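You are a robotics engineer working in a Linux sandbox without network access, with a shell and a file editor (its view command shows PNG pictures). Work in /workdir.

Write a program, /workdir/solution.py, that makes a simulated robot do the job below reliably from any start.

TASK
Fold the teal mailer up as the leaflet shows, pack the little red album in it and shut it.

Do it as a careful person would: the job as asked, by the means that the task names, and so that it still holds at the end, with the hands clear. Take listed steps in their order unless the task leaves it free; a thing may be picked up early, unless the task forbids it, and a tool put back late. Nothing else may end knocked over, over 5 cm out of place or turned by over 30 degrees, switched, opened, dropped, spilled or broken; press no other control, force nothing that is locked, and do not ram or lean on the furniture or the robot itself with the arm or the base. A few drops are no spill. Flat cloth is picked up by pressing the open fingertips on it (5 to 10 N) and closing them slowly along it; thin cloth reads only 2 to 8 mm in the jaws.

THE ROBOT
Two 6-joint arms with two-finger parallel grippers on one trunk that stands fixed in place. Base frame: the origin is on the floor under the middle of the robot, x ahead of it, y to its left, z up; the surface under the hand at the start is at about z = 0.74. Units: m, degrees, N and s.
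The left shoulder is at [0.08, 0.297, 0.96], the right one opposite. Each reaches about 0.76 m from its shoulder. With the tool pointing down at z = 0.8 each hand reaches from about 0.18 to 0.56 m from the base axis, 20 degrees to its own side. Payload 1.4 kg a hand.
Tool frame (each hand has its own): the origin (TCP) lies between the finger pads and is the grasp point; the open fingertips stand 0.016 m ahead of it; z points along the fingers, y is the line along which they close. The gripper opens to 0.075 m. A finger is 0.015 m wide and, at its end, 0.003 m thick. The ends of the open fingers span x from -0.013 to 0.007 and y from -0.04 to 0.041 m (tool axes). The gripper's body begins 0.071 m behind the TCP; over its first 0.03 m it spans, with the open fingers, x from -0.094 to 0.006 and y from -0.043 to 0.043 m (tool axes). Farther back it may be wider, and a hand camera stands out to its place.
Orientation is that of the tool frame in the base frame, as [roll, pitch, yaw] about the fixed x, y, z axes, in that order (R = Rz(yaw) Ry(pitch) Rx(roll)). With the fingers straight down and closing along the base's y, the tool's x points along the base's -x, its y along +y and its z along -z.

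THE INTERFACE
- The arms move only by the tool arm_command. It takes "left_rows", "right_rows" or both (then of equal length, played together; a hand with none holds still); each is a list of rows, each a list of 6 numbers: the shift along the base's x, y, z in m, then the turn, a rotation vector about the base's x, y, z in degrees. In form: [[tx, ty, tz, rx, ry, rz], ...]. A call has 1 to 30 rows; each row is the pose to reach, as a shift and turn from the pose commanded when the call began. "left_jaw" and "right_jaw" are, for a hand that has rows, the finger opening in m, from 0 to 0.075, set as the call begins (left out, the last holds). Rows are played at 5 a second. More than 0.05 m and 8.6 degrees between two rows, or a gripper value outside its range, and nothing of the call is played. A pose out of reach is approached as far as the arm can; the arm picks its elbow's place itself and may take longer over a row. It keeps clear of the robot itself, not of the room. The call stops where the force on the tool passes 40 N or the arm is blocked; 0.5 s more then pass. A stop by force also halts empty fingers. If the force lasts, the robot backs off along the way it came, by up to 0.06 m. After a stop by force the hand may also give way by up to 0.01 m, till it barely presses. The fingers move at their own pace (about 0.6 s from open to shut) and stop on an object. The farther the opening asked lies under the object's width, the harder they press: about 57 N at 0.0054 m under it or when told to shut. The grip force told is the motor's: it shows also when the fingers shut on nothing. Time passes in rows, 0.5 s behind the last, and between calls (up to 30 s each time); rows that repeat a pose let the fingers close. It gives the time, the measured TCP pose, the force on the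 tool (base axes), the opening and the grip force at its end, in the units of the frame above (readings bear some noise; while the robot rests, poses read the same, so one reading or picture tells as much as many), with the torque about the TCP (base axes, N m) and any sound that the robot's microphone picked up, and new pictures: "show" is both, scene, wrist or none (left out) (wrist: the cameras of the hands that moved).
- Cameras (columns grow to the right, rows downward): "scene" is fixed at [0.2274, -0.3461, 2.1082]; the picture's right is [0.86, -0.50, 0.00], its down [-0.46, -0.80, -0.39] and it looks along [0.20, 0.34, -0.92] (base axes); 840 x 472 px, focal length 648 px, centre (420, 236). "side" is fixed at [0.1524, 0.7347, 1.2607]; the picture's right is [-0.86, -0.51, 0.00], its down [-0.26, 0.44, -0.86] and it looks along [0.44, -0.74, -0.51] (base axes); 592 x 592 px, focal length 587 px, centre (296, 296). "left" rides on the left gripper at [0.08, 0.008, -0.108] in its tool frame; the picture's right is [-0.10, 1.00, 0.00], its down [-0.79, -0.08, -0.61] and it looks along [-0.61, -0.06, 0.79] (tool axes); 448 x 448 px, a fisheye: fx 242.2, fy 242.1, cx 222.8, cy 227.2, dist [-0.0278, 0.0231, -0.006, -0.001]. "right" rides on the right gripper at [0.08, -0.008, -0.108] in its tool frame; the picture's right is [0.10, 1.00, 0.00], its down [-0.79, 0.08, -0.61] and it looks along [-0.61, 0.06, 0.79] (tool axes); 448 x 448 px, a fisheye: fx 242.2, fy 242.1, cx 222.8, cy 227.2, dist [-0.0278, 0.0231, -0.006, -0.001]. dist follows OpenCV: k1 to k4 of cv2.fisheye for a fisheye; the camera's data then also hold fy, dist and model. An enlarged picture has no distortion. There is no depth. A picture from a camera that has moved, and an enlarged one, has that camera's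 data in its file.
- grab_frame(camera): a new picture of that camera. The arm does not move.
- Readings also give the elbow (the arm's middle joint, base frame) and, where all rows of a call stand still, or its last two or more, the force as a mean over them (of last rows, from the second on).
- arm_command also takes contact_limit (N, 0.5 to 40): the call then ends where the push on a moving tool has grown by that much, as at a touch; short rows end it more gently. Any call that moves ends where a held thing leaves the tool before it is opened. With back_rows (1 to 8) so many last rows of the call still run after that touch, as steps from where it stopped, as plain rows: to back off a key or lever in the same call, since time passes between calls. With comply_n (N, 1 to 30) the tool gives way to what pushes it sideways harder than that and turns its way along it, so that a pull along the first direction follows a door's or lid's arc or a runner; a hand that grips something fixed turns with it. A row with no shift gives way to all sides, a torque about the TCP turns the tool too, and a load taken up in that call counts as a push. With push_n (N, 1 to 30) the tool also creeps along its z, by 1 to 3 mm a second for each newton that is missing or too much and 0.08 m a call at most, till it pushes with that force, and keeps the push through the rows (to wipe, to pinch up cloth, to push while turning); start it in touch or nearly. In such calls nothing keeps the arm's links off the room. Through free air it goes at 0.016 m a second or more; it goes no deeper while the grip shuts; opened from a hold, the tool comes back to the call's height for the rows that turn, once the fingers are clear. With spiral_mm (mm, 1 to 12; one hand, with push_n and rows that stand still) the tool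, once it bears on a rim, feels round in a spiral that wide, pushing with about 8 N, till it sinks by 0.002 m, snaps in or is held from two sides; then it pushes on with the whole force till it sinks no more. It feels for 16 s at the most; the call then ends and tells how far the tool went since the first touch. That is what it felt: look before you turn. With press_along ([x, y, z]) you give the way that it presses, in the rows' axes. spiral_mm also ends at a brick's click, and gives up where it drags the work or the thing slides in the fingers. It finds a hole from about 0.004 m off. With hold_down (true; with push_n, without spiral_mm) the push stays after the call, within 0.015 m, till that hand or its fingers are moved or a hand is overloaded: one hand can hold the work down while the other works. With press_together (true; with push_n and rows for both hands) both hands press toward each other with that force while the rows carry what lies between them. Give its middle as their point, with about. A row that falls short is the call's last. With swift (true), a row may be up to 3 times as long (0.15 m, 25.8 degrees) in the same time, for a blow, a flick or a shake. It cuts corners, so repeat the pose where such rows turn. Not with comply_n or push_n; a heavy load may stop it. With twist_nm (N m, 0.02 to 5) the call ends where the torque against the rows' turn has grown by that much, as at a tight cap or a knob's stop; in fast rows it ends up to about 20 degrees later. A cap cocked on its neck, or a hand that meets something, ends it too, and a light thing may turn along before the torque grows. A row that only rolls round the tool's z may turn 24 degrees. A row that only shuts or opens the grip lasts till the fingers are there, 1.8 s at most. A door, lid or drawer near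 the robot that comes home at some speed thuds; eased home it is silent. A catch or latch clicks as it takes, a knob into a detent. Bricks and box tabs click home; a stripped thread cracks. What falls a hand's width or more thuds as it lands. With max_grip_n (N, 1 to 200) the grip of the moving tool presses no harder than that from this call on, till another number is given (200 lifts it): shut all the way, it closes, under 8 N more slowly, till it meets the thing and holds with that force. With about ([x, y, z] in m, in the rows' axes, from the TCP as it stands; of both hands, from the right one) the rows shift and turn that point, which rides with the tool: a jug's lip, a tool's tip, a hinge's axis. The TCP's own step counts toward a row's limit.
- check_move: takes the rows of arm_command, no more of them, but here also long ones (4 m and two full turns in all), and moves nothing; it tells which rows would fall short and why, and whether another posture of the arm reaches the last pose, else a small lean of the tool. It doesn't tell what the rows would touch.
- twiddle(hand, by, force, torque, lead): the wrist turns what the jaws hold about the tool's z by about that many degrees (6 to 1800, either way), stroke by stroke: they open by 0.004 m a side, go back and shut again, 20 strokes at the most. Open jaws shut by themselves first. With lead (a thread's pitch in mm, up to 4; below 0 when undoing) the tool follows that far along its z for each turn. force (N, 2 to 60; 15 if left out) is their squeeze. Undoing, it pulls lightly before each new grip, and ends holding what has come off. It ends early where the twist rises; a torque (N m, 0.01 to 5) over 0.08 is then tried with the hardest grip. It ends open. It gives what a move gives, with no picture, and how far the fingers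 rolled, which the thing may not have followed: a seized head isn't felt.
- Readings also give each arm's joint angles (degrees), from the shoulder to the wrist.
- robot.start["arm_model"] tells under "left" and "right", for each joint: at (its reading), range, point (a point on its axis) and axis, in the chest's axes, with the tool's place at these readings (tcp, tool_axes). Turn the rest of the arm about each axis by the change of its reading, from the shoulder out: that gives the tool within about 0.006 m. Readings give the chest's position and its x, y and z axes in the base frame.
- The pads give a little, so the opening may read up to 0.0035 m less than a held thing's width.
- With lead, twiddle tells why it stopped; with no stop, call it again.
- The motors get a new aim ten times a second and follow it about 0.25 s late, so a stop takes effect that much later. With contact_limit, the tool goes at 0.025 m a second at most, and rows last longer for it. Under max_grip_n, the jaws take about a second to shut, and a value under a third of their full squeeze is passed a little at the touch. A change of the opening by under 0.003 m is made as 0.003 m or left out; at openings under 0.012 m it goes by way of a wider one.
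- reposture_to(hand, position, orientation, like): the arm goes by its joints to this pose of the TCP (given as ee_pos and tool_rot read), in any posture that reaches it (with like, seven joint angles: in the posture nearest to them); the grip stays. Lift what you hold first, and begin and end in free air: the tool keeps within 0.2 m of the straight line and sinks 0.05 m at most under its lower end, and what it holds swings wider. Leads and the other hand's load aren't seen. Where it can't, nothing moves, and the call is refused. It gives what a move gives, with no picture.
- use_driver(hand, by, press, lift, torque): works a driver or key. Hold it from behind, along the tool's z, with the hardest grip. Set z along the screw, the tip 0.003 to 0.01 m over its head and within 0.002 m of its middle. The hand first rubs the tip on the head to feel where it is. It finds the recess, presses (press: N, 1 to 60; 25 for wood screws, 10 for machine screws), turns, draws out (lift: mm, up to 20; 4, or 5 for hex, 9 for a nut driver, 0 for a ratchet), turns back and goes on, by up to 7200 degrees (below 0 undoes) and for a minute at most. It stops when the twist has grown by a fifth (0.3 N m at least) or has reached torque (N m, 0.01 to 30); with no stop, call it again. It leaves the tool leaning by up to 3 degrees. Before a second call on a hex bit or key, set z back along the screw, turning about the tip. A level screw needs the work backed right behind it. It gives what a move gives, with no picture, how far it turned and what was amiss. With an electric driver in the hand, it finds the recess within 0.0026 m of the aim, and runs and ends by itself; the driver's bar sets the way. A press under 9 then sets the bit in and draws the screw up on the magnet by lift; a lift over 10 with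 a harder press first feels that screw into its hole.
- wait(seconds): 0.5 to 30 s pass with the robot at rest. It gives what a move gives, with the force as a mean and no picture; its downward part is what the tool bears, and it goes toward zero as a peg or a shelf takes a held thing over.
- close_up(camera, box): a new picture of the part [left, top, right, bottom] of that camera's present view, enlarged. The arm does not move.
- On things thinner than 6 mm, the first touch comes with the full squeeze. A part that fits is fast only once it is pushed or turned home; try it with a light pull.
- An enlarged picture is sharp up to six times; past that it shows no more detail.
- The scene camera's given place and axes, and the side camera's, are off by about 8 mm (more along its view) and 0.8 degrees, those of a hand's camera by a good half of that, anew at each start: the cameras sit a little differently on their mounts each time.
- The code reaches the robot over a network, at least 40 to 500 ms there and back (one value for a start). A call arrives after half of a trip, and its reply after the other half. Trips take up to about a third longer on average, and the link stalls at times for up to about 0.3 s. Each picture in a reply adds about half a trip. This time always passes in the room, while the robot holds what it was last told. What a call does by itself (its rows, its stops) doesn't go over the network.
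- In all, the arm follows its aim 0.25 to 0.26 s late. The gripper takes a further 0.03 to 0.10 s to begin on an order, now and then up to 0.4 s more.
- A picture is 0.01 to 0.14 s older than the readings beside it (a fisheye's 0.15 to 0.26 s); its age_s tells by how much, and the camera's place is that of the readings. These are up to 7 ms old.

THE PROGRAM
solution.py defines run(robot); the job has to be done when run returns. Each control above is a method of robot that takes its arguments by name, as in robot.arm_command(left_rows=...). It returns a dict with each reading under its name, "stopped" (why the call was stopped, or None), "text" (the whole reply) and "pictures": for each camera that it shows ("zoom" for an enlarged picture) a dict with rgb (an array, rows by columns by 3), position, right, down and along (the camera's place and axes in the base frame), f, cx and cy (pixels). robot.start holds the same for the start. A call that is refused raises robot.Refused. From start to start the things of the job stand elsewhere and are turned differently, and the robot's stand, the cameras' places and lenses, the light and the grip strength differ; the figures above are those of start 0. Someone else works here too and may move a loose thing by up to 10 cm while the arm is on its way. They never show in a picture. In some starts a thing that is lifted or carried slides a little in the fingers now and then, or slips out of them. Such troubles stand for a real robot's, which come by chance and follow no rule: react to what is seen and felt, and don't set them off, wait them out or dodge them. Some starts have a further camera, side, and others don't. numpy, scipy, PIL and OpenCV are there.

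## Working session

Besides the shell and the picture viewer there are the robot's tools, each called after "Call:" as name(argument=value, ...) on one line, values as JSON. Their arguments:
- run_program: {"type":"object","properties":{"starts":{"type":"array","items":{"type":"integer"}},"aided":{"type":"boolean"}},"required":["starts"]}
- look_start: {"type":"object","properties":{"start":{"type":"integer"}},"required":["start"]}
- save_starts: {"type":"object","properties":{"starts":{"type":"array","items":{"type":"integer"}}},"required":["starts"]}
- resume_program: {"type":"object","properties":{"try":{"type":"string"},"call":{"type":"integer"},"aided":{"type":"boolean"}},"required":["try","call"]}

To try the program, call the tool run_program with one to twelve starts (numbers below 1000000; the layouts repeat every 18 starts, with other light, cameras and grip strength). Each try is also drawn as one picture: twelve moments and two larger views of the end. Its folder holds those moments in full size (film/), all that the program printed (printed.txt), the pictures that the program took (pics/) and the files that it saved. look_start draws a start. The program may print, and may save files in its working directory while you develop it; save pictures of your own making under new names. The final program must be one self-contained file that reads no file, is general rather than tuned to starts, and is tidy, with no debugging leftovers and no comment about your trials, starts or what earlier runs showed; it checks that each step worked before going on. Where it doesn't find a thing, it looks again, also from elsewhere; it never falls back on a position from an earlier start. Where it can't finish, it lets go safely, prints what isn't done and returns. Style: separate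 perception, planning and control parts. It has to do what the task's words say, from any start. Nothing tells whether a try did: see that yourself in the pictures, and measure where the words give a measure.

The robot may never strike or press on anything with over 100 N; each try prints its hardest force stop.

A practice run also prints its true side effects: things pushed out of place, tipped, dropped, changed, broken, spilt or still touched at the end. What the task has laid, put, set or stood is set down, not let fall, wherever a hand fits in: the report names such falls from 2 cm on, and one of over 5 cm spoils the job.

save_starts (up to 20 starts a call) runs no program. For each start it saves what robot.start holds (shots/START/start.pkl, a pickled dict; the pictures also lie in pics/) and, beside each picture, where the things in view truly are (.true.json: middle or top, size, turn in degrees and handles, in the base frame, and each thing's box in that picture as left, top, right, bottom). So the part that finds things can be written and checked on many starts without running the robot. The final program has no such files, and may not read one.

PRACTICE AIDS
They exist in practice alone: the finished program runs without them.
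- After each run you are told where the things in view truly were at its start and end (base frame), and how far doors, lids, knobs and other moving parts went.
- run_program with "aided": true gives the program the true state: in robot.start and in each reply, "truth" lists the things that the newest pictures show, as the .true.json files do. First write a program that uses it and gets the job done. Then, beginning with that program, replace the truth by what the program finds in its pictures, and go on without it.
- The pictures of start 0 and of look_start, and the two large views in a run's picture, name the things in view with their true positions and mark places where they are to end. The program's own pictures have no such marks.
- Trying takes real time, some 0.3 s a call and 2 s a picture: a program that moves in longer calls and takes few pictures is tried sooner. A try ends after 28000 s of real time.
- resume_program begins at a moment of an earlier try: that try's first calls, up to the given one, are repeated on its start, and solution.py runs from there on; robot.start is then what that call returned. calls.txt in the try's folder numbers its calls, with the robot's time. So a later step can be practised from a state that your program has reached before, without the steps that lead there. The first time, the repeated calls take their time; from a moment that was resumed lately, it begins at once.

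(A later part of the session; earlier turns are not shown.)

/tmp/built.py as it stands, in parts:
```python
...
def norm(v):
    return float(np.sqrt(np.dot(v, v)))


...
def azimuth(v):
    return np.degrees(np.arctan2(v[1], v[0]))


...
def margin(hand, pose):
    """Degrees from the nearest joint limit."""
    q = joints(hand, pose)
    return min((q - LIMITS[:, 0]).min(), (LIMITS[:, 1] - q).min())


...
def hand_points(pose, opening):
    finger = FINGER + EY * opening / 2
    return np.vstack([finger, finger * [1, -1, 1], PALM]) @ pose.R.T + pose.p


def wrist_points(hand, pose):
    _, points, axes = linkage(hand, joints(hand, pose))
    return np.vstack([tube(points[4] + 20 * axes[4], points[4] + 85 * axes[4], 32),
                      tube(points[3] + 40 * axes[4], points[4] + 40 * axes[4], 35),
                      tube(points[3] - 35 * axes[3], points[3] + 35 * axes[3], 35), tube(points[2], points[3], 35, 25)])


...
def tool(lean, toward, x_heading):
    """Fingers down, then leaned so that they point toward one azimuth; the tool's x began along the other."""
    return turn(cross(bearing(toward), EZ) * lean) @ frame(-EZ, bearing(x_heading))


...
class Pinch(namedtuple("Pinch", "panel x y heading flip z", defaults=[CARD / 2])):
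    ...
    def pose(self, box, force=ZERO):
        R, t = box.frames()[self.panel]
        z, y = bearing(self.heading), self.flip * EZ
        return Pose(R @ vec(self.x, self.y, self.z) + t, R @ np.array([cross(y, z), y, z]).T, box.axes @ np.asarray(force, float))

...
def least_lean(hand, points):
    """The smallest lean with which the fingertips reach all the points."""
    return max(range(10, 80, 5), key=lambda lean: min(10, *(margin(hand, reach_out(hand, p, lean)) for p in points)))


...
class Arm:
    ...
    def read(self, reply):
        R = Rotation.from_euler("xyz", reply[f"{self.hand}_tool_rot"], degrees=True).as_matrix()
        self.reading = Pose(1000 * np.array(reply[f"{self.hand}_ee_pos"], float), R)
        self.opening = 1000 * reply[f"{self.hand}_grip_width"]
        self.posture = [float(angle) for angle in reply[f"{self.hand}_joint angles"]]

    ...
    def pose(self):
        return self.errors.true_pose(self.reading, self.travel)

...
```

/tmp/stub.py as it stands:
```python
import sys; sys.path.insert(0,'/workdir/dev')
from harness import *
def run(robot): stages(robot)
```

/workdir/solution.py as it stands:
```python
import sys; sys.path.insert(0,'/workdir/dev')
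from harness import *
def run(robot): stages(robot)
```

```bash
cd /workdir && python dev/build.py && python -c "import ast;ast.parse(open('solution.py').read())" && sed -n 1,30p solution.py && ls runs/122_start114 runs/122_start114/film | head -80 && grep -n "" runs/122_start114/notes.txt | tail -45 | cut -c1-220
```

```text
1983 lines; longest 154 ; unused: []
"""Folds a mailer box from its flat blank, packs an album in it and shuts it.

Lengths are in millimetres, angles in degrees and forces in newtons.

The parts, each of which uses only those before it:
    models       the mailer, the album and the arms
    perception   finds the things, the crease angles and the arms' errors in pictures
    planning     poses, grips and ways
    control      moves the arms and takes pictures
    the job      its steps, each with its check, and the retries
"""

import re
from collections import namedtuple
from contextlib import suppress

import cv2
import numpy as np
from scipy.optimize import least_squares
from scipy.spatial import cKDTree
from scipy.spatial.transform import Rotation

EX, EY, EZ = np.eye(3)
ZERO = np.zeros(3)
TABLE = 740.0


class Setback(Exception):
    """A step did not work out."""

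runs/122_start114:
album_0067.pkl
album_0083.pkl
album_0419.pkl
album_0425.pkl
album_0436.pkl
album_0442.pkl
album_0453.pkl
album_0459.pkl
album_0471.pkl
album_0477.pkl
album_0484.pkl
album_0487.pkl
album_0492.pkl
album_0499.pkl
album_0502.pkl
album_0506.pkl
album_0513.pkl
album_0516.pkl
album_0521.pkl
album_0530.pkl
album_0536.pkl
album_0543.pkl
album_0546.pkl
album_0551.pkl
calls.txt
film
film.png
look_0066.jpg
look_0066.pkl
look_0073.jpg
look_0073.pkl
look_0082.jpg
look_0082.pkl
look_0090.jpg
look_0090.pkl
look_0096.jpg
look_0096.pkl
look_0110.jpg
look_0110.pkl
look_0115.jpg
look_0115.pkl
look_0121.jpg
look_0121.pkl
look_0133.jpg
look_0133.pkl
look_0142.jpg
look_0142.pkl
look_0151.jpg
look_0151.pkl
look_0156.jpg
look_0156.pkl
look_0168.jpg
look_0168.pkl
look_0173.jpg
look_0173.pkl
look_0184.jpg
look_0184.pkl
look_0189.jpg
look_0189.pkl
look_0195.jpg
look_0195.pkl
look_0206.jpg
look_0206.pkl
look_0213.jpg
look_0213.pkl
look_0221.jpg
look_0221.pkl
look_0229.jpg
look_0229.pkl
look_0237.jpg
look_0237.pkl
look_0246.jpg
look_0246.pkl
look_0255.jpg
look_0255.pkl
look_0260.jpg
look_0260.pkl
look_0282.jpg
look_0282.pkl
92:  [403] peek seat:  lt=82 li=98 f=89 rt=85 ri=94
93:  [409] look [392  30] -85 z-1 p0 r0 n635 b16 | dxy=[1 0] dyaw=0 tilt=0 lt=82(+8) li=98(-8) f=89 rt=85(+5) ri=94(-4)
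94:=== fold_right_wall done at call 409
95:  [417] look [387  88] -89 z-0 p-0 r-0 n637 b4 | dxy=[1 0] dyaw=-0 tilt=0 lt=81(+9) li=98(-8) f=89 b=89 rt=85(+5) ri=94(-4)
96:=== set_mailer_aside done at call 417
97:  [419] album (array([734., -99., 751.]), 19) (array([-0.6,  1.5]), 0)
98:  [425] album (array([ 731., -103.,  751.]), -104) (array([-3.8, -2.8]), 57)
99:   ! 427 ['stopped in row 8 (right hand): the arm was blocked (hand on something outside); the commanded pose is now the measured one']
100:SETBACK pack_album stopped in row 8 (right hand): the arm was blocked (hand on something outside); the commanded pose is now the measured one
101:  [434] look [388  88] -89 z0 p0 r-0 n542 b6 | dxy=[1 0] dyaw=0 tilt=0 lt=81(+9) li=98(-8) f=89 b=89 rt=85(+5)
102:=== recover done at call 434
103:  [436] album (array([734., -99., 751.]), 19) (array([-0.7,  1.3]), 0)
104:  [442] album (array([ 729., -105.,  751.]), -109) (array([-5.6, -4.5]), 52)
105:   ! 444 ['stopped in row 8 (right hand): the arm was blocked (hand on something outside); the commanded pose is now the measured one']
106:SETBACK pack_album stopped in row 8 (right hand): the arm was blocked (hand on something outside); the commanded pose is now the measured one
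107:  [451] look [388  88] -89 z0 p0 r-0 n546 b6 | dxy=[1 0] dyaw=-0 tilt=0 lt=81(+9) li=98(-8) f=89 b=89 lw=1(+6) rt=85(+5) t=1(+6) rw=1(+4)
108:=== recover done at call 451
109:  [453] album (array([734., -99., 751.]), 19) (array([-0.6,  1.3]), 0)
110:  [459] album (array([736., -98., 751.]), 17) (array([0.9, 2.1]), -2)
111:   ! 462 ['stopped in row 4 (right hand): the force on the tool passed its limit at 40 N (the readings are from after the stop); the commanded pose is now the me']
112:SETBACK pack_album stopped in row 4 (right hand): the force on the tool passed its limit at 40 N (the readings are from after the stop); the commanded pose is now the measured one
113:  [469] look [388  88] -89 z0 p0 r-0 n554 b6 | dxy=[1 0] dyaw=-0 tilt=0 lt=81(+9) li=98(-8) f=89 b=89 lw=1(+6) rt=85(+5) t=1(+6) rw=1(+4)
114:=== recover done at call 469
115:  [471] album (array([ 735., -100.,  751.]), 19) (array([-0.4,  1. ]), 0)
116:  [477] album (array([ 732., -105.,  751.]), -109) (array([-3.1, -4.2]), 52)
117:  [484] album None 
118:  [487] album (array([ 743., -102.,  751.]), 18) (array([ 8.3, -1.5]), -1)
119:  [492] album (array([ 729., -106.,  751.]), -108) (array([-6.1, -5. ]), 53)
120:  [499] album None 
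121:  [502] album (array([ 743., -100.,  751.]), 19) (array([7.8, 0.5]), 0)
122:  [506] album (array([ 729., -104.,  751.]), -107) (array([-5.7, -3.4]), 54)
123:  [513] album None 
124:  [516] album (array([ 742., -100.,  751.]), 16) (array([7.5, 0.1]), -3)
125:  [521] album (array([722., -96., 751.]), -33) (array([-13.1,   4.2]), -52)
126:SETBACK pack_album the album could not be slid
127:  [528] look [388  88] -89 z0 p0 r-0 n553 b6 | dxy=[1 0] dyaw=-0 tilt=0 lt=81(+9) li=98(-8) f=89 b=89 lw=1(+6) rt=85(+5) t=1(+6) rw=1(+4)
128:=== recover done at call 528
129:  [530] album (array([734., -99., 751.]), 19) (array([-0.5,  1.7]), 0)
130:  [536] album (array([735., -97., 751.]), 18) (array([0.4, 3.2]), -1)
131:  [543] album None 
132:  [546] album (array([ 743., -101.,  751.]), 18) (array([ 8.1, -0.8]), -1)
133:  [551] album (array([ 728., -106.,  751.]), -107) (array([-7.1, -5.9]), 54)
134:   ! 554 ['stopped in row 5 (right hand): the force on the tool passed its limit at 40 N (the readings are from after the stop); the commanded pose is now the me']
135:SETBACK pack_album stopped in row 5 (right hand): the force on the tool passed its limit at 40 N (the readings are from after the stop); the commanded pose is now the measured one
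136:GAVE UP stopped in row 5 (right hand): the force on the tool passed its limit at 40 N (the readings are from after the stop); the commanded pose is now the measured one at call 554
```

Call:
run_program(starts=[200])

```text
start 200: the program ran to its end; ended at 976 s after 581 calls; force stops 0; side effects: none; picture: runs/123_start200/film.png
truly, at the start (base frame, m): teal mailer middle [0.348, 0.107, 0.741], turned -29.0 degrees; little red album middle [0.642, -0.091, 0.751], turned -81.0 degrees; teal mailer inside top [0.35, 0.111, 0.743], turned -29.0 degrees; teal mailer left back ear middle [0.286, 0.236, 0.741], turned to 0.0 degrees (shut 90.0, open 0.0); teal mailer back wall middle [0.389, 0.182, 0.741], turned to -0.0 degrees (shut 90.0, open 0.0); teal mailer left lid wing middle [0.341, 0.306, 0.741], turned to 0.0 degrees (shut 90.0, open 0.0); teal mailer left outer wall middle [0.243, 0.164, 0.741], turned to -0.0 degrees (shut 90.0, open 0.0); teal mailer lid middle [0.429, 0.256, 0.741], turned to -0.0 degrees (shut 90.0, open 0.0); teal mailer left wall top middle [0.216, 0.179, 0.741], turned to 0.0 degrees (shut 90.0, open 0.0); teal mailer left inner wall middle [0.191, 0.193, 0.741], turned to 0.0 degrees (shut 90.0, open 0.0); teal mailer tuck flap middle [0.467, 0.327, 0.741], turned to -0.0 degrees (shut 90.0, open 0.0); teal mailer left front ear middle [0.206, 0.088, 0.741], turned to -0.0 degrees (shut 90.0, open 0.0); teal mailer right back ear middle [0.49, 0.126, 0.741], turned to 0.0 degrees (shut 90.0, open 0.0); teal mailer front wall middle [0.307, 0.032, 0.741], turned to 0.0 degrees (shut 90.0, open 0.0); teal mailer right lid wing middle [0.519, 0.209, 0.741], turned to 0.0 degrees (shut 90.0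, open 0.0); teal mailer right outer wall middle [0.453, 0.05, 0.741], turned to -0.0 degrees (shut 90.0, open 0.0)
truly, at the end (base frame, m): teal mailer middle [0.412, 0.018, 0.741], turned -48.0 degrees; little red album middle [0.419, 0.015, 0.754], turned 42.0 degrees; teal mailer inside top [0.415, 0.021, 0.743], turned -48.0 degrees; teal mailer left wall top middle [0.352, 0.085, 0.795], turned to 88.0 degrees (shut 90.0, open 0.0); teal mailer left back ear middle [0.376, 0.107, 0.766], turned to 89.5 degrees (shut 90.0, open 0.0); teal mailer left outer wall middle [0.349, 0.088, 0.768], turned to 89.5 degrees (shut 90.0, open 0.0); teal mailer left inner wall middle [0.354, 0.082, 0.769], turned to 91.3 degrees (shut 90.0, open 0.0); teal mailer left lid wing middle [0.357, 0.079, 0.773], turned to 88.8 degrees (shut 90.0, open 0.0); teal mailer left front ear middle [0.327, 0.063, 0.767], turned to 89.5 degrees (shut 90.0, open 0.0); teal mailer right front ear middle [0.448, -0.071, 0.767], turned to 89.5 degrees (shut 90.0, open 0.0); teal mailer front wall middle [0.368, -0.022, 0.768], turned to 89.6 degrees (shut 90.0, open 0.0); teal mailer tuck flap middle [0.37, -0.02, 0.767], turned to 88.0 degrees (shut 90.0, open 0.0); teal mailer back wall middle [0.456, 0.057, 0.768], turned to 90.9 degrees (shut 90.0, open 0.0); teal mailer right wall top middle [0.473, -0.049, 0.794], turned to 90.9 degrees (shut 90.0, open 0.0); teal mailer lid middle [0.413, 0.019, 0.792], turned to 91.4 degrees (shut 90.0, open 0.0); teal mailer right outer wall middle [0.475, -0.051, 0.768], turned to 89.5 degrees (shut 90.0, open 0.0)
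truly, parts that move: teal mailer left back ear turns from 90 (shut) to 0 (open) degrees: 0 at the start, -10.3 to 156 on the way, 89.5 at the end; teal mailer back wall turns from 90 (shut) to 0 (open) degrees: -0 at the start, -0 to 92.3 on the way, 90.9 at the end; teal mailer left lid wing turns from 90 (shut) to 0 (open) degrees: 0 at the start, -2.8 to 95 on the way, 88.8 at the end; teal mailer left outer wall turns from 90 (shut) to 0 (open) degrees: -0 at the start, -0.1 to 90.5 on the way, 89.5 at the end; teal mailer lid turns from 90 (shut) to 0 (open) degrees: -0 at the start, -0.7 to 91.5 on the way, 91.4 at the end; teal mailer left wall top turns from 90 (shut) to 0 (open) degrees: 0 at the start, 0 to 98.8 on the way, 88 at the end; teal mailer left inner wall turns from 90 (shut) to 0 (open) degrees: 0 at the start, -1.3 to 110.7 on the way, 91.3 at the end; teal mailer tuck flap turns from 90 (shut) to 0 (open) degrees: -0 at the start, -16.6 to 129.6 on the way, 88 at the end
```

View /workdir/runs/123_start200/film.png

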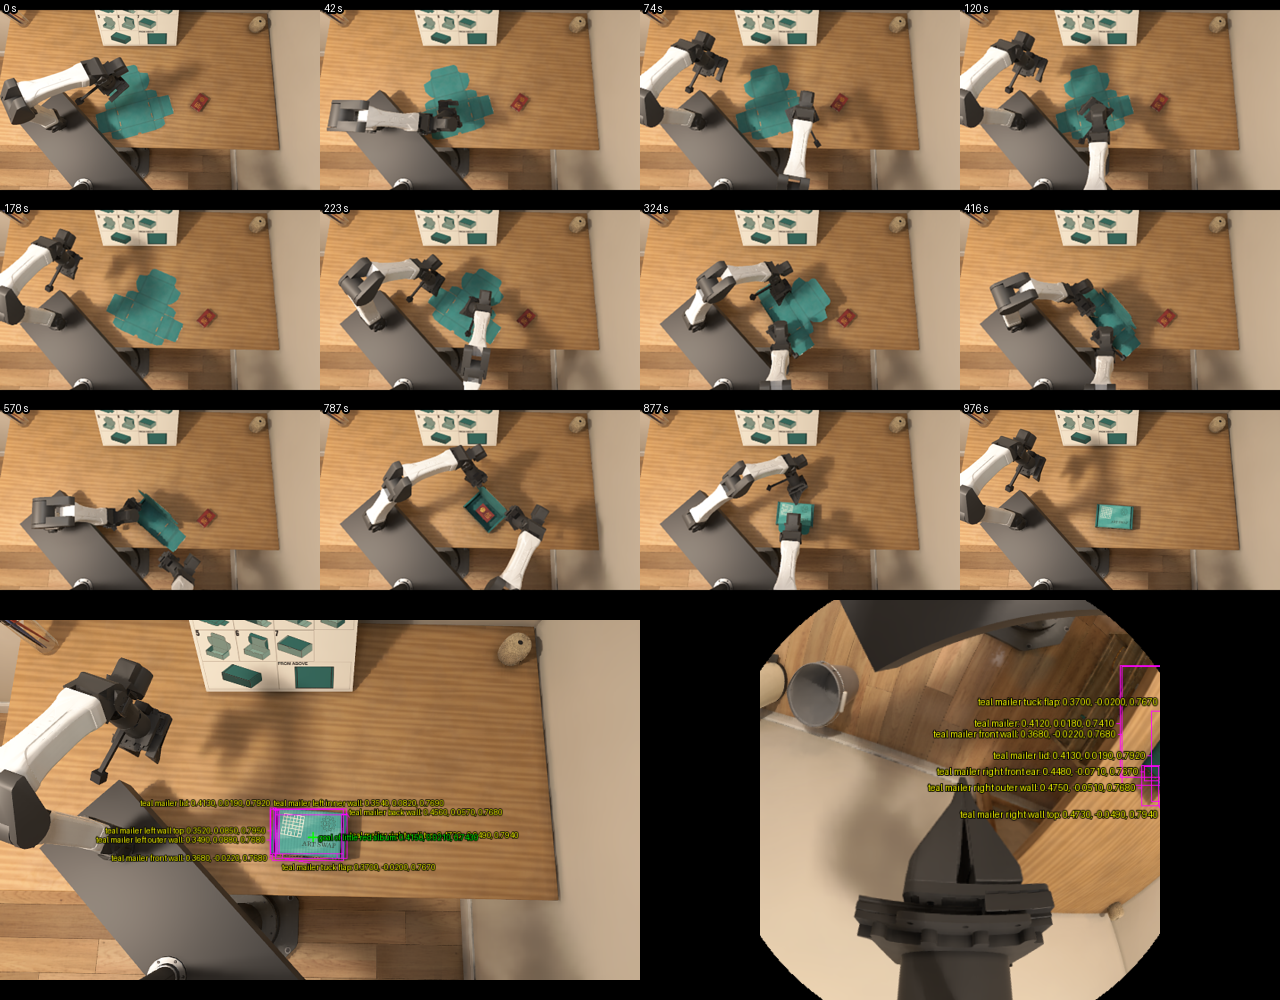

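View /workdir/runs/122_start114/film.png

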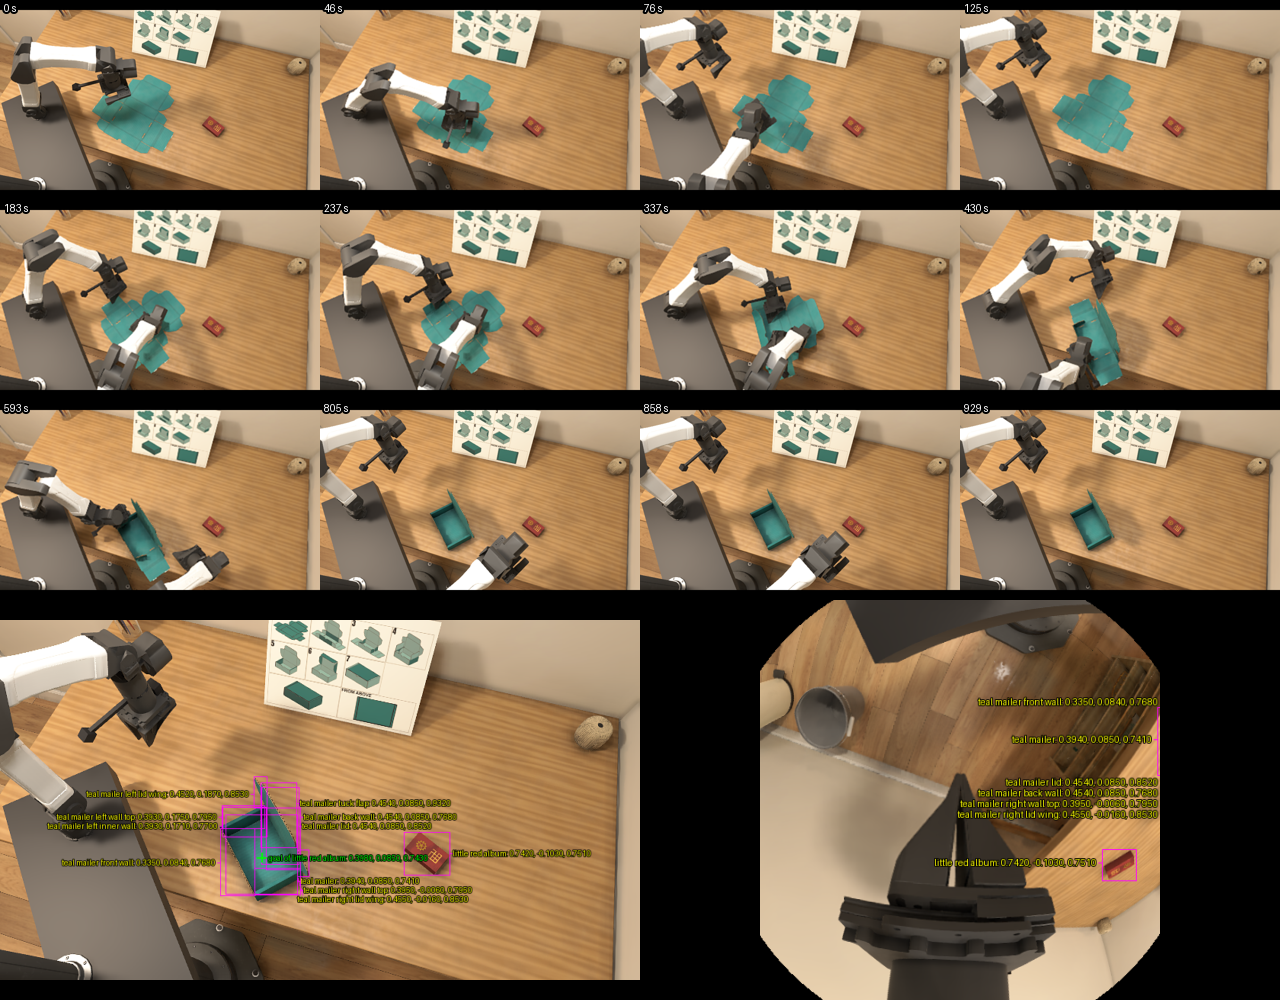

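```bash
cd /workdir && cp solution.py /tmp/solution_123.py; cat runs/123_start200/printed.txt | head; sed -n 425,427p runs/122_start114/calls.txt | cut -c1-900; sed -n 460,463p runs/122_start114/calls.txt | cut -c1-500; grep -n "def find_album" -A62 src/d_see.py; cat src/f_control.py
```

```text
425 702.1 s grab_frame
426 704.4 s arm_command
427 707.2 s arm_command
460 759.1 s arm_command
461 761.4 s arm_command
462 762.8 s arm_command
463 764.5 s arm_command
257:def find_album(views, floor=TABLE):
258-    """The album lying flat at that height, or None."""
259-    reds = [view.red() for view in views]
260-    top = floor + ALBUM_SIZE[2]
261-    candidates = []
262-    for view, red in zip(views, reds):
263-        seen = cv2.morphologyEx(top_view(view, red, top, 2), cv2.MORPH_CLOSE, np.ones((5, 5)))
264-        for contour in cv2.findContours(seen, cv2.RETR_EXTERNAL, cv2.CHAIN_APPROX_SIMPLE)[0]:
265-            (column, row), (a, b), angle = cv2.minAreaRect(contour)
266-            if 15 < min(a, b) and max(a, b) < 70:
267-                candidates.append((cv2.contourArea(contour), dict(x=2 * row, y=2 * column - 600, yaw=-angle + (90 if a < b else 0))))
268-    if not candidates:
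269-        return None
270-    guesses = [guess for _, guess in sorted(candidates, key=lambda candidate: -candidate[0])[:3]]
271-
272-    def album(values):
273-        return Album(vec(values["x"], values["y"], top - ALBUM_SIZE[2] / 2), values["yaw"])
274-
275-    def patch(view, red, values):
276-        """Red around the album's place, with the print on its cover filled in."""
277-        near = painted([view.project(album(values).centre + 90 * np.array([bearing(a) for a in range(0, 360, 30)]))], view.size)
278-        points = cv2.findNonZero(red & near)
279-        return np.zeros_like(red) if points is None else painted([cv2.convexHull(points)[:, 0]], view.size)
280-
281-    def score(values, patches):
282-        total = 0
283-        for view, red in zip(views, patches):
284-            corners = view.project(album_corners(album(values))).astype("f4")
285-            cover, body = painted([corners[:4]], view.size) > 0, painted([cv2.convexHull(corners)[:, 0]], view.size) > 0
286-            bare = cover & (red == 0) & (view.tint < WOOD)
287-            total += (int(red[body].sum()) + 0.2 * int(red[cover].sum()) - int(bare.sum())) / view.density(album(guesses[0]).centre) ** 2
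288-        return total
289-
290-    results = []
291-    for guess in guesses:
292-        patches = [patch(view, red, guess) for view, red in zip(views, reds)]
293-        values = search(lambda v: score(v, patches), guess, dict(x=6, y=6, yaw=10), (1, 0.5, 0.25, 0.12, 0.06))
294-        results.append((score(values, patches), values))
295-    merit, values = max(results, key=lambda result: result[0])
296-    return album(values) if merit > 2500 else None
297-
298-
299-Sighting = namedtuple("Sighting", "reading travel nominal position axes weight")
300-
301-
302-def sight_camera(view, box):
303-    """Where the camera truly is, judged by the flat mailer, with the weight of that finding; None if it is not seen."""
304-    fit = fit_edges([view], box, {}, (12, 4), (35, 35, 25, 25, 15, 15, 8, 8, 5, 3, 3))
305-    if fit.agreeing < 90:
306-        return None
307-    view.move(fit.offsets[0])
308-    covariance = np.linalg.inv(fit.information) + np.diag(np.repeat([0.4, 0.07], 3) ** 2)
309-    return view.position, view.axes, np.linalg.cholesky(np.linalg.inv(covariance)).T
310-
311-
312-def solve_arm_errors(sightings, box):
313-    """Errors of both arms, and the mailer's place, that explain the sightings of each hand's camera."""
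314-    def placed(x):
315-        return box.but(x=box["x"] + x[0], y=box["y"] + x[1], yaw=box["yaw"] + x[2])
316-
317-    def errors(x):
318-        return {hand: ArmErrors(hand, ArmErrors.USUAL + values) for hand, values in zip(HANDS, np.split(x[3:], 2))}
319-
from e_plan import *

FRICTION = vec(0.2, 1.25, 0.8, 0.6, 0.7, 0.55)
STIFFNESS = vec(80, 80, 80, 10, 10, 10) * 1000 * np.pi / 180


class Arm:
    """What is known of one arm. aim is the true pose that is wanted; command is what the motors were told for it."""

    def __init__(self, hand, reply):
        self.hand, self.errors = hand, ArmErrors(hand, ArmErrors.USUAL)
        self.travel, self.trim, self.contact = np.zeros(6), np.zeros(6), TIP
        self.read(reply)
        self.jaw = self.opening
        self.forget_command()

    def read(self, reply):
        R = Rotation.from_euler("xyz", reply[f"{self.hand}_tool_rot"], degrees=True).as_matrix()
        self.reading = Pose(1000 * np.array(reply[f"{self.hand}_ee_pos"], float), R)
        self.opening = 1000 * reply[f"{self.hand}_grip_width"]
        self.posture = [float(angle) for angle in reply[f"{self.hand}_joint angles"]]

    @property
    def pose(self):
        return self.errors.true_pose(self.reading, self.travel)

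    def forget_command(self):
        self.command, self.aim, self.trim = self.reading, self.pose, np.zeros(6)

    def joint_error(self):
        return self.errors.read_joints(self.pose) - self.errors.read_joints(self.aim)

    def commands(self, aims):
        """Lead each aim by the joints' friction, and by their give under the force that is to be exerted."""
        before, last, commands = self.errors.read_joints(self.aim), self.command, []
        for aim in aims:
            q = self.errors.read_joints(aim)
            self.travel = np.where(np.abs(q - before) > 0.02, np.sign(q - before), self.travel)
            _, points, axes = linkage(self.hand, q)
            give = np.cross(axes, aim.p + aim.R @ self.contact - points) @ aim.force / STIFFNESS
            led = q + (FRICTION + BACKLASH) * self.travel + give + self.trim
            p, R, _ = linkage(self.hand, np.clip(led, LIMITS[:, 0] - [0, 0, 4, 0, 0, 0], LIMITS[:, 1]))[0]
            shift, rotation = p - last.p, turn_of(R @ last.R.T)
            last = Pose(last.p + shift * min(1, 48 / (norm(shift) + 1e-9)), turn(rotation * min(1, 8.4 / (norm(rotation) + 1e-9))) @ last.R)
            commands.append(last)
            before = q
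        return commands


class Hands:
    """Moves both arms through true poses."""

    def __init__(self, robot):
        self.robot, self.heard = robot, ""
        self.arms = {hand: Arm(hand, robot.start) for hand in HANDS}

    def __getitem__(self, hand):
        return self.arms[hand]

    def take(self, reply):
        for arm in self.arms.values():
            arm.read(reply)
        self.heard += str(reply.get("heard") or "")
        return reply

    def wait(self, seconds):
        self.take(self.robot.wait(seconds=seconds))

    def move(self, ways, jaws=(), step=25, swing=6, rows=1, hold=2, **options):
        """ways gives a pose or a list of poses for each hand; each leg takes at least so many rows."""
        jaws = dict(jaws)
        ways = {**{hand: self[hand].aim for hand in jaws}, **ways}
        ways = {hand: [self[hand].aim] + ([way] if isinstance(way, Pose) else list(way)) for hand, way in ways.items()}
        aims = {hand: [] for hand in ways}
        for i in range(1, max(map(len, ways.values()))):
            legs = {hand: (way[min(i - 1, len(way) - 1)], way[min(i, len(way) - 1)]) for hand, way in ways.items()}
            n = int(np.ceil(max(max(norm(b.p - a.p) / step, norm(turn_of(b.R @ a.R.T)) / swing, norm(b.force - a.force) / 3, rows)
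                                for a, b in legs.values()) - 1e-6))
            for hand, (a, b) in legs.items():
                rotation = turn_of(b.R @ a.R.T)
                aims[hand] += [Pose(a.p + (b.p - a.p) * t, turn(rotation * t) @ a.R, a.force + (b.force - a.force) * t)
                               for t in np.arange(1, n + 1) / n]
        aims = {hand: way + way[-1:] * hold for hand, way in aims.items()}
        for first in range(0, max(map(len, aims.values())), 30):
            self.play({hand: way[first:first + 30] for hand, way in aims.items()}, jaws, options)

    def play(self, aims, jaws, options, chances=2):
        """One call to the robot. It is taken up again if it only stopped because open jaws lost touch with card."""
        arguments, commands = dict(options), {hand: self[hand].commands(way) for hand, way in aims.items()}
        for hand, way in commands.items():
            start = self[hand].command
            arguments[f"{hand}_rows"] = [np.r_[(pose.p - start.p) / 1000, turn_of(pose.R @ start.R.T)].tolist() for pose in way]
            if hand in jaws:
                self[hand].jaw = jaws[hand]
                arguments[f"{hand}_jaw"] = jaws[hand] / 1000
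        try:
            reply = self.take(self.robot.arm_command(**arguments))
        except self.robot.Refused as refusal:
            raise Setback(f"a move was refused: {refusal}") from refusal
        if reason := reply["stopped"]:
            ways = {hand: aims.get(hand, [self[hand].aim] * max(map(len, aims.values()))) for hand in HANDS}
            for arm in self.arms.values():
                arm.forget_command()
            brushed = re.search(r"row (\d+) \((left|right) hand\): the held thing", reason)
            if chances and brushed and self[brushed[2]].jaw > 0:
                return self.play({hand: way[int(brushed[1]) - 1:] for hand, way in ways.items()}, jaws, options, chances - 1)
            raise (Halt if "held thing" in reason or "blocked" in reason else Setback)(reason)
        short = {hand: int(row) for hand, row in re.findall(r"(left|right) hand out of reach[^:]*: row (\d+)", reply["text"])}
        last = min(short.values(), default=0) - 1
        for hand in aims:
            self[hand].command, self[hand].aim = commands[hand][last], aims[hand][last]
        for hand in short:
            self.anchor(hand)
        if short:
            raise Halt(f"the {' and '.join(short)} hand fell short")

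    def anchor(self, hand):
        """After a move that fell short, make the commanded pose the present one."""
        arm = self[hand]
        angles = Rotation.from_matrix(arm.reading.R).as_euler("xyz", degrees=True).tolist()
        with suppress(self.robot.Refused):
            self.take(self.robot.reposture_to(hand=hand, position=(arm.reading.p / 1000).tolist(), orientation=angles, like=arm.posture))
        arm.forget_command()

    def go(self, hand, way, jaw=None, **options):
        self.move({hand: way}, {} if jaw is None else {hand: jaw}, **options)

    def grip(self, jaws, **options):
        self.move({}, jaws, hold=4, **options)

    def settle(self, *hands, tolerance=2.0):
        """Take out what is left of the error, in free air."""
        for _ in range(3):
            off = [self[h] for h in hands if norm(self[h].pose.p - self[h].aim.p) > tolerance
                   or norm(turn_of(self[h].pose.R @ self[h].aim.R.T)) > 1.5]
            if not off:
                return
            for arm in off:
                error = arm.joint_error()
                large = np.abs(error) > 0.15
                arm.travel = np.where(large, -np.sign(error), arm.travel)
                arm.trim = np.clip(arm.trim - 0.7 * error * large, -1.5, 1.5)
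            self.move({arm.hand: arm.aim for arm in off})


class Eyes:
    """Takes pictures and corrects their cameras' places."""

    def __init__(self, robot, hands):
        self.robot, self.hands = robot, hands
        self.fixed = {name: View(picture) for name, picture in robot.start["pictures"].items() if name in ("scene", "side")}
        self.offsets = {name: np.zeros(6) for name in self.fixed}

    def snap(self, camera):
        return View(self.robot.grab_frame(camera=camera)["pictures"][camera])

    def wrist(self, hand):
        view, arm = self.snap(hand), self.hands[hand]
        view.position, view.axes = arm.errors.true_camera(view.position, view.axes, arm.reading, arm.travel)
        return view

    def enlarged(self, camera, points, border=45):
        """A fixed camera's picture of the part of its view that holds the points, or of all of it."""
        whole = self.fixed[camera]
        pixels, edge = whole.project(points), border * whole.density(points.mean(0))
        box = np.clip([pixels.min(0) - edge, pixels.max(0) + edge], 0, whole.size[::-1]).astype(int)
        if (box[1] - box[0]).min() < 30:
            view = self.snap(camera)
        else:
            view = View(self.robot.close_up(camera=camera, box=box.ravel().tolist())["pictures"]["zoom"])
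        view.move(self.offsets[camera])
        return view

    def align(self, camera, box):
        """Correct a fixed camera's place by the flat mailer; tells whether it saw enough of it."""
        self.offsets[camera] = np.zeros(6)
        fit = fit_edges([self.enlarged(camera, box.cloud())], box, {}, (10, 1), (35, 25, 15, 8, 5, 3, 3))
        self.offsets[camera] = fit.offsets[0]
        return fit.agreeing > 100

    def views(self, box, hands=HANDS, border=45):
        views = [self.enlarged(camera, box.cloud(), border) for camera in self.fixed] + [self.wrist(hand) for hand in hands]
        for view in views:
            view.scale = max(view.density(box.origin), 1.2)
        return views
```

```bash
cd /workdir && cp /tmp/stub.py solution.py && cat > dev/t9.py <<'E'
import sys; sys.path.insert(0,'/workdir/src')
from j_run import *
def ro(p,lean,roll):
    out=azimuth(p-SHOULDER['right']); R=tool(lean,out,out+180+roll); return Pose(p-R@TIP,R)
def clear(pose):
    P=hand_points(pose,0); far=np.linalg.norm(P-pose.p,axis=1)>55
    return min(P[far,2].min(),wrist_points('right',pose)[:,2].min())-TABLE
for x in (640,680,730,760,790,820):
    p=vec(x,-105,762)
    print('x',x,'old lean',l:=least_lean('right',[p+40*EZ,p]),'margin %.0f clear %.0f'%(margin('right',ro(p,l,0)),clear(ro(p,l,0))))
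    for roll in (0,60,-60,90,-90,105,-105):
        s=[]
        for lean in range(25,80,5):
            m=min(margin('right',ro(q,lean,roll)) for q in (p,p+30*EZ))
            if m>3: s.append(f'{lean}:{m:.0f}/{clear(ro(p,lean,roll)):.0f}')
        print('   roll',roll,*s[:4])
E
python dev/t9.py; for r in 082 083 087; do grep -h "album" runs/${r}_start6/notes.txt | head -5 | cut -c1-160; done
```

```text
x 640 old lean 30 margin 18 clear 72
   roll 0 30:15/72 35:32/59 40:44/46 45:54/33
   roll 60 25:11/71 30:30/67 35:42/63 40:52/58
   roll -60 25:11/71 30:30/67 35:42/63 40:52/58
   roll 90 25:29/62 30:32/58 35:32/54 40:32/50
   roll -90 25:29/62 30:32/58 35:32/54 40:32/50
   roll 105 25:17/57 30:17/52 35:17/47 40:17/42
   roll -105 25:17/57 30:17/52 35:17/47 40:17/42
x 680 old lean 40 margin 22 clear 46
   roll 0 40:20/46 45:35/33 50:45/20 55:53/6
   roll 60 35:16/63 40:32/58 45:43/53 50:51/45
   roll -60 35:16/63 40:32/58 45:43/53 50:51/45
   roll 90 30:14/58 35:31/54 40:31/50 45:31/45
   roll -90 30:14/58 35:31/54 40:31/50 45:31/45
   roll 105 30:17/52 35:17/47 40:16/42 45:16/37
   roll -105 30:17/52 35:17/47 40:16/42 45:16/37
x 730 old lean 55 margin 27 clear 6
   roll 0 50:10/20 55:27/6 60:36/-7 65:42/-20
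   roll 60 45:3/53 50:23/45 55:33/33 60:40/21
   roll -60 45:3/53 50:23/45 55:33/33 60:40/21
   roll 90 45:22/45 50:31/41 55:31/36 60:30/28
   roll -90 45:22/45 50:31/41 55:31/36 60:30/28
   roll 105 40:13/42 45:16/37 50:16/28 55:15/18
   roll -105 40:13/42 45:16/37 50:16/28 55:15/18
x 760 old lean 60 margin 13 clear -7
   roll 0 60:13/-7 65:24/-20 70:31/-32 75:35/-45
   roll 60 55:7/33 60:21/21 65:28/10 70:33/-2
   roll -60 55:7/33 60:21/21 65:28/10 70:33/-2
   roll 90 50:4/41 55:19/36 60:27/28 65:30/20
   roll -90 50:4/41 55:19/36 60:27/28 65:30/20
   roll 105 50:14/28 55:15/18 60:15/9 65:15/-1
   roll -105 50:14/28 55:15/18 60:15/9 65:15/-1
x 790 old lean 75 margin 13 clear -45
   roll 0 75:13/-45
   roll 60 70:7/-2 75:13/-13
   roll -60 70:7/-2 75:13/-13
   roll 90 65:4/20 70:11/11 75:13/3
   roll -90 65:4/20 70:11/11 75:13/3
   roll 105 65:9/-1 70:13/-10 75:13/-19
   roll -105 65:9/-1 70:13/-10 75:13/-19
x 820 old lean 75 margin -17 clear -45
   roll 0
   roll 60
   roll -60
   roll 90
   roll -90
   roll 105
   roll -105
  [67] album (array([ 736., -100.,  751.]), 19) (array([1. , 1.4]), 0)
  [83] album (array([735., -99., 751.]), 19) (array([0.1, 1.8]), 0)
  [99] album (array([ 736., -100.,  751.]), 19) (array([0.5, 1.6]), 0)
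  [67] album (array([ 734., -103.,  751.]), 18) (array([ 0.4, -0.4]), -1)
  [83] album (array([ 733., -102.,  751.]), 19) (array([-0.9,  0.2]), 0)
  [67] album (array([ 736., -101.,  751.]), 20) (array([0.5, 0.3]), 1)
  [83] album (array([ 736., -100.,  751.]), 20) (array([0.3, 1.3]), 1)
```

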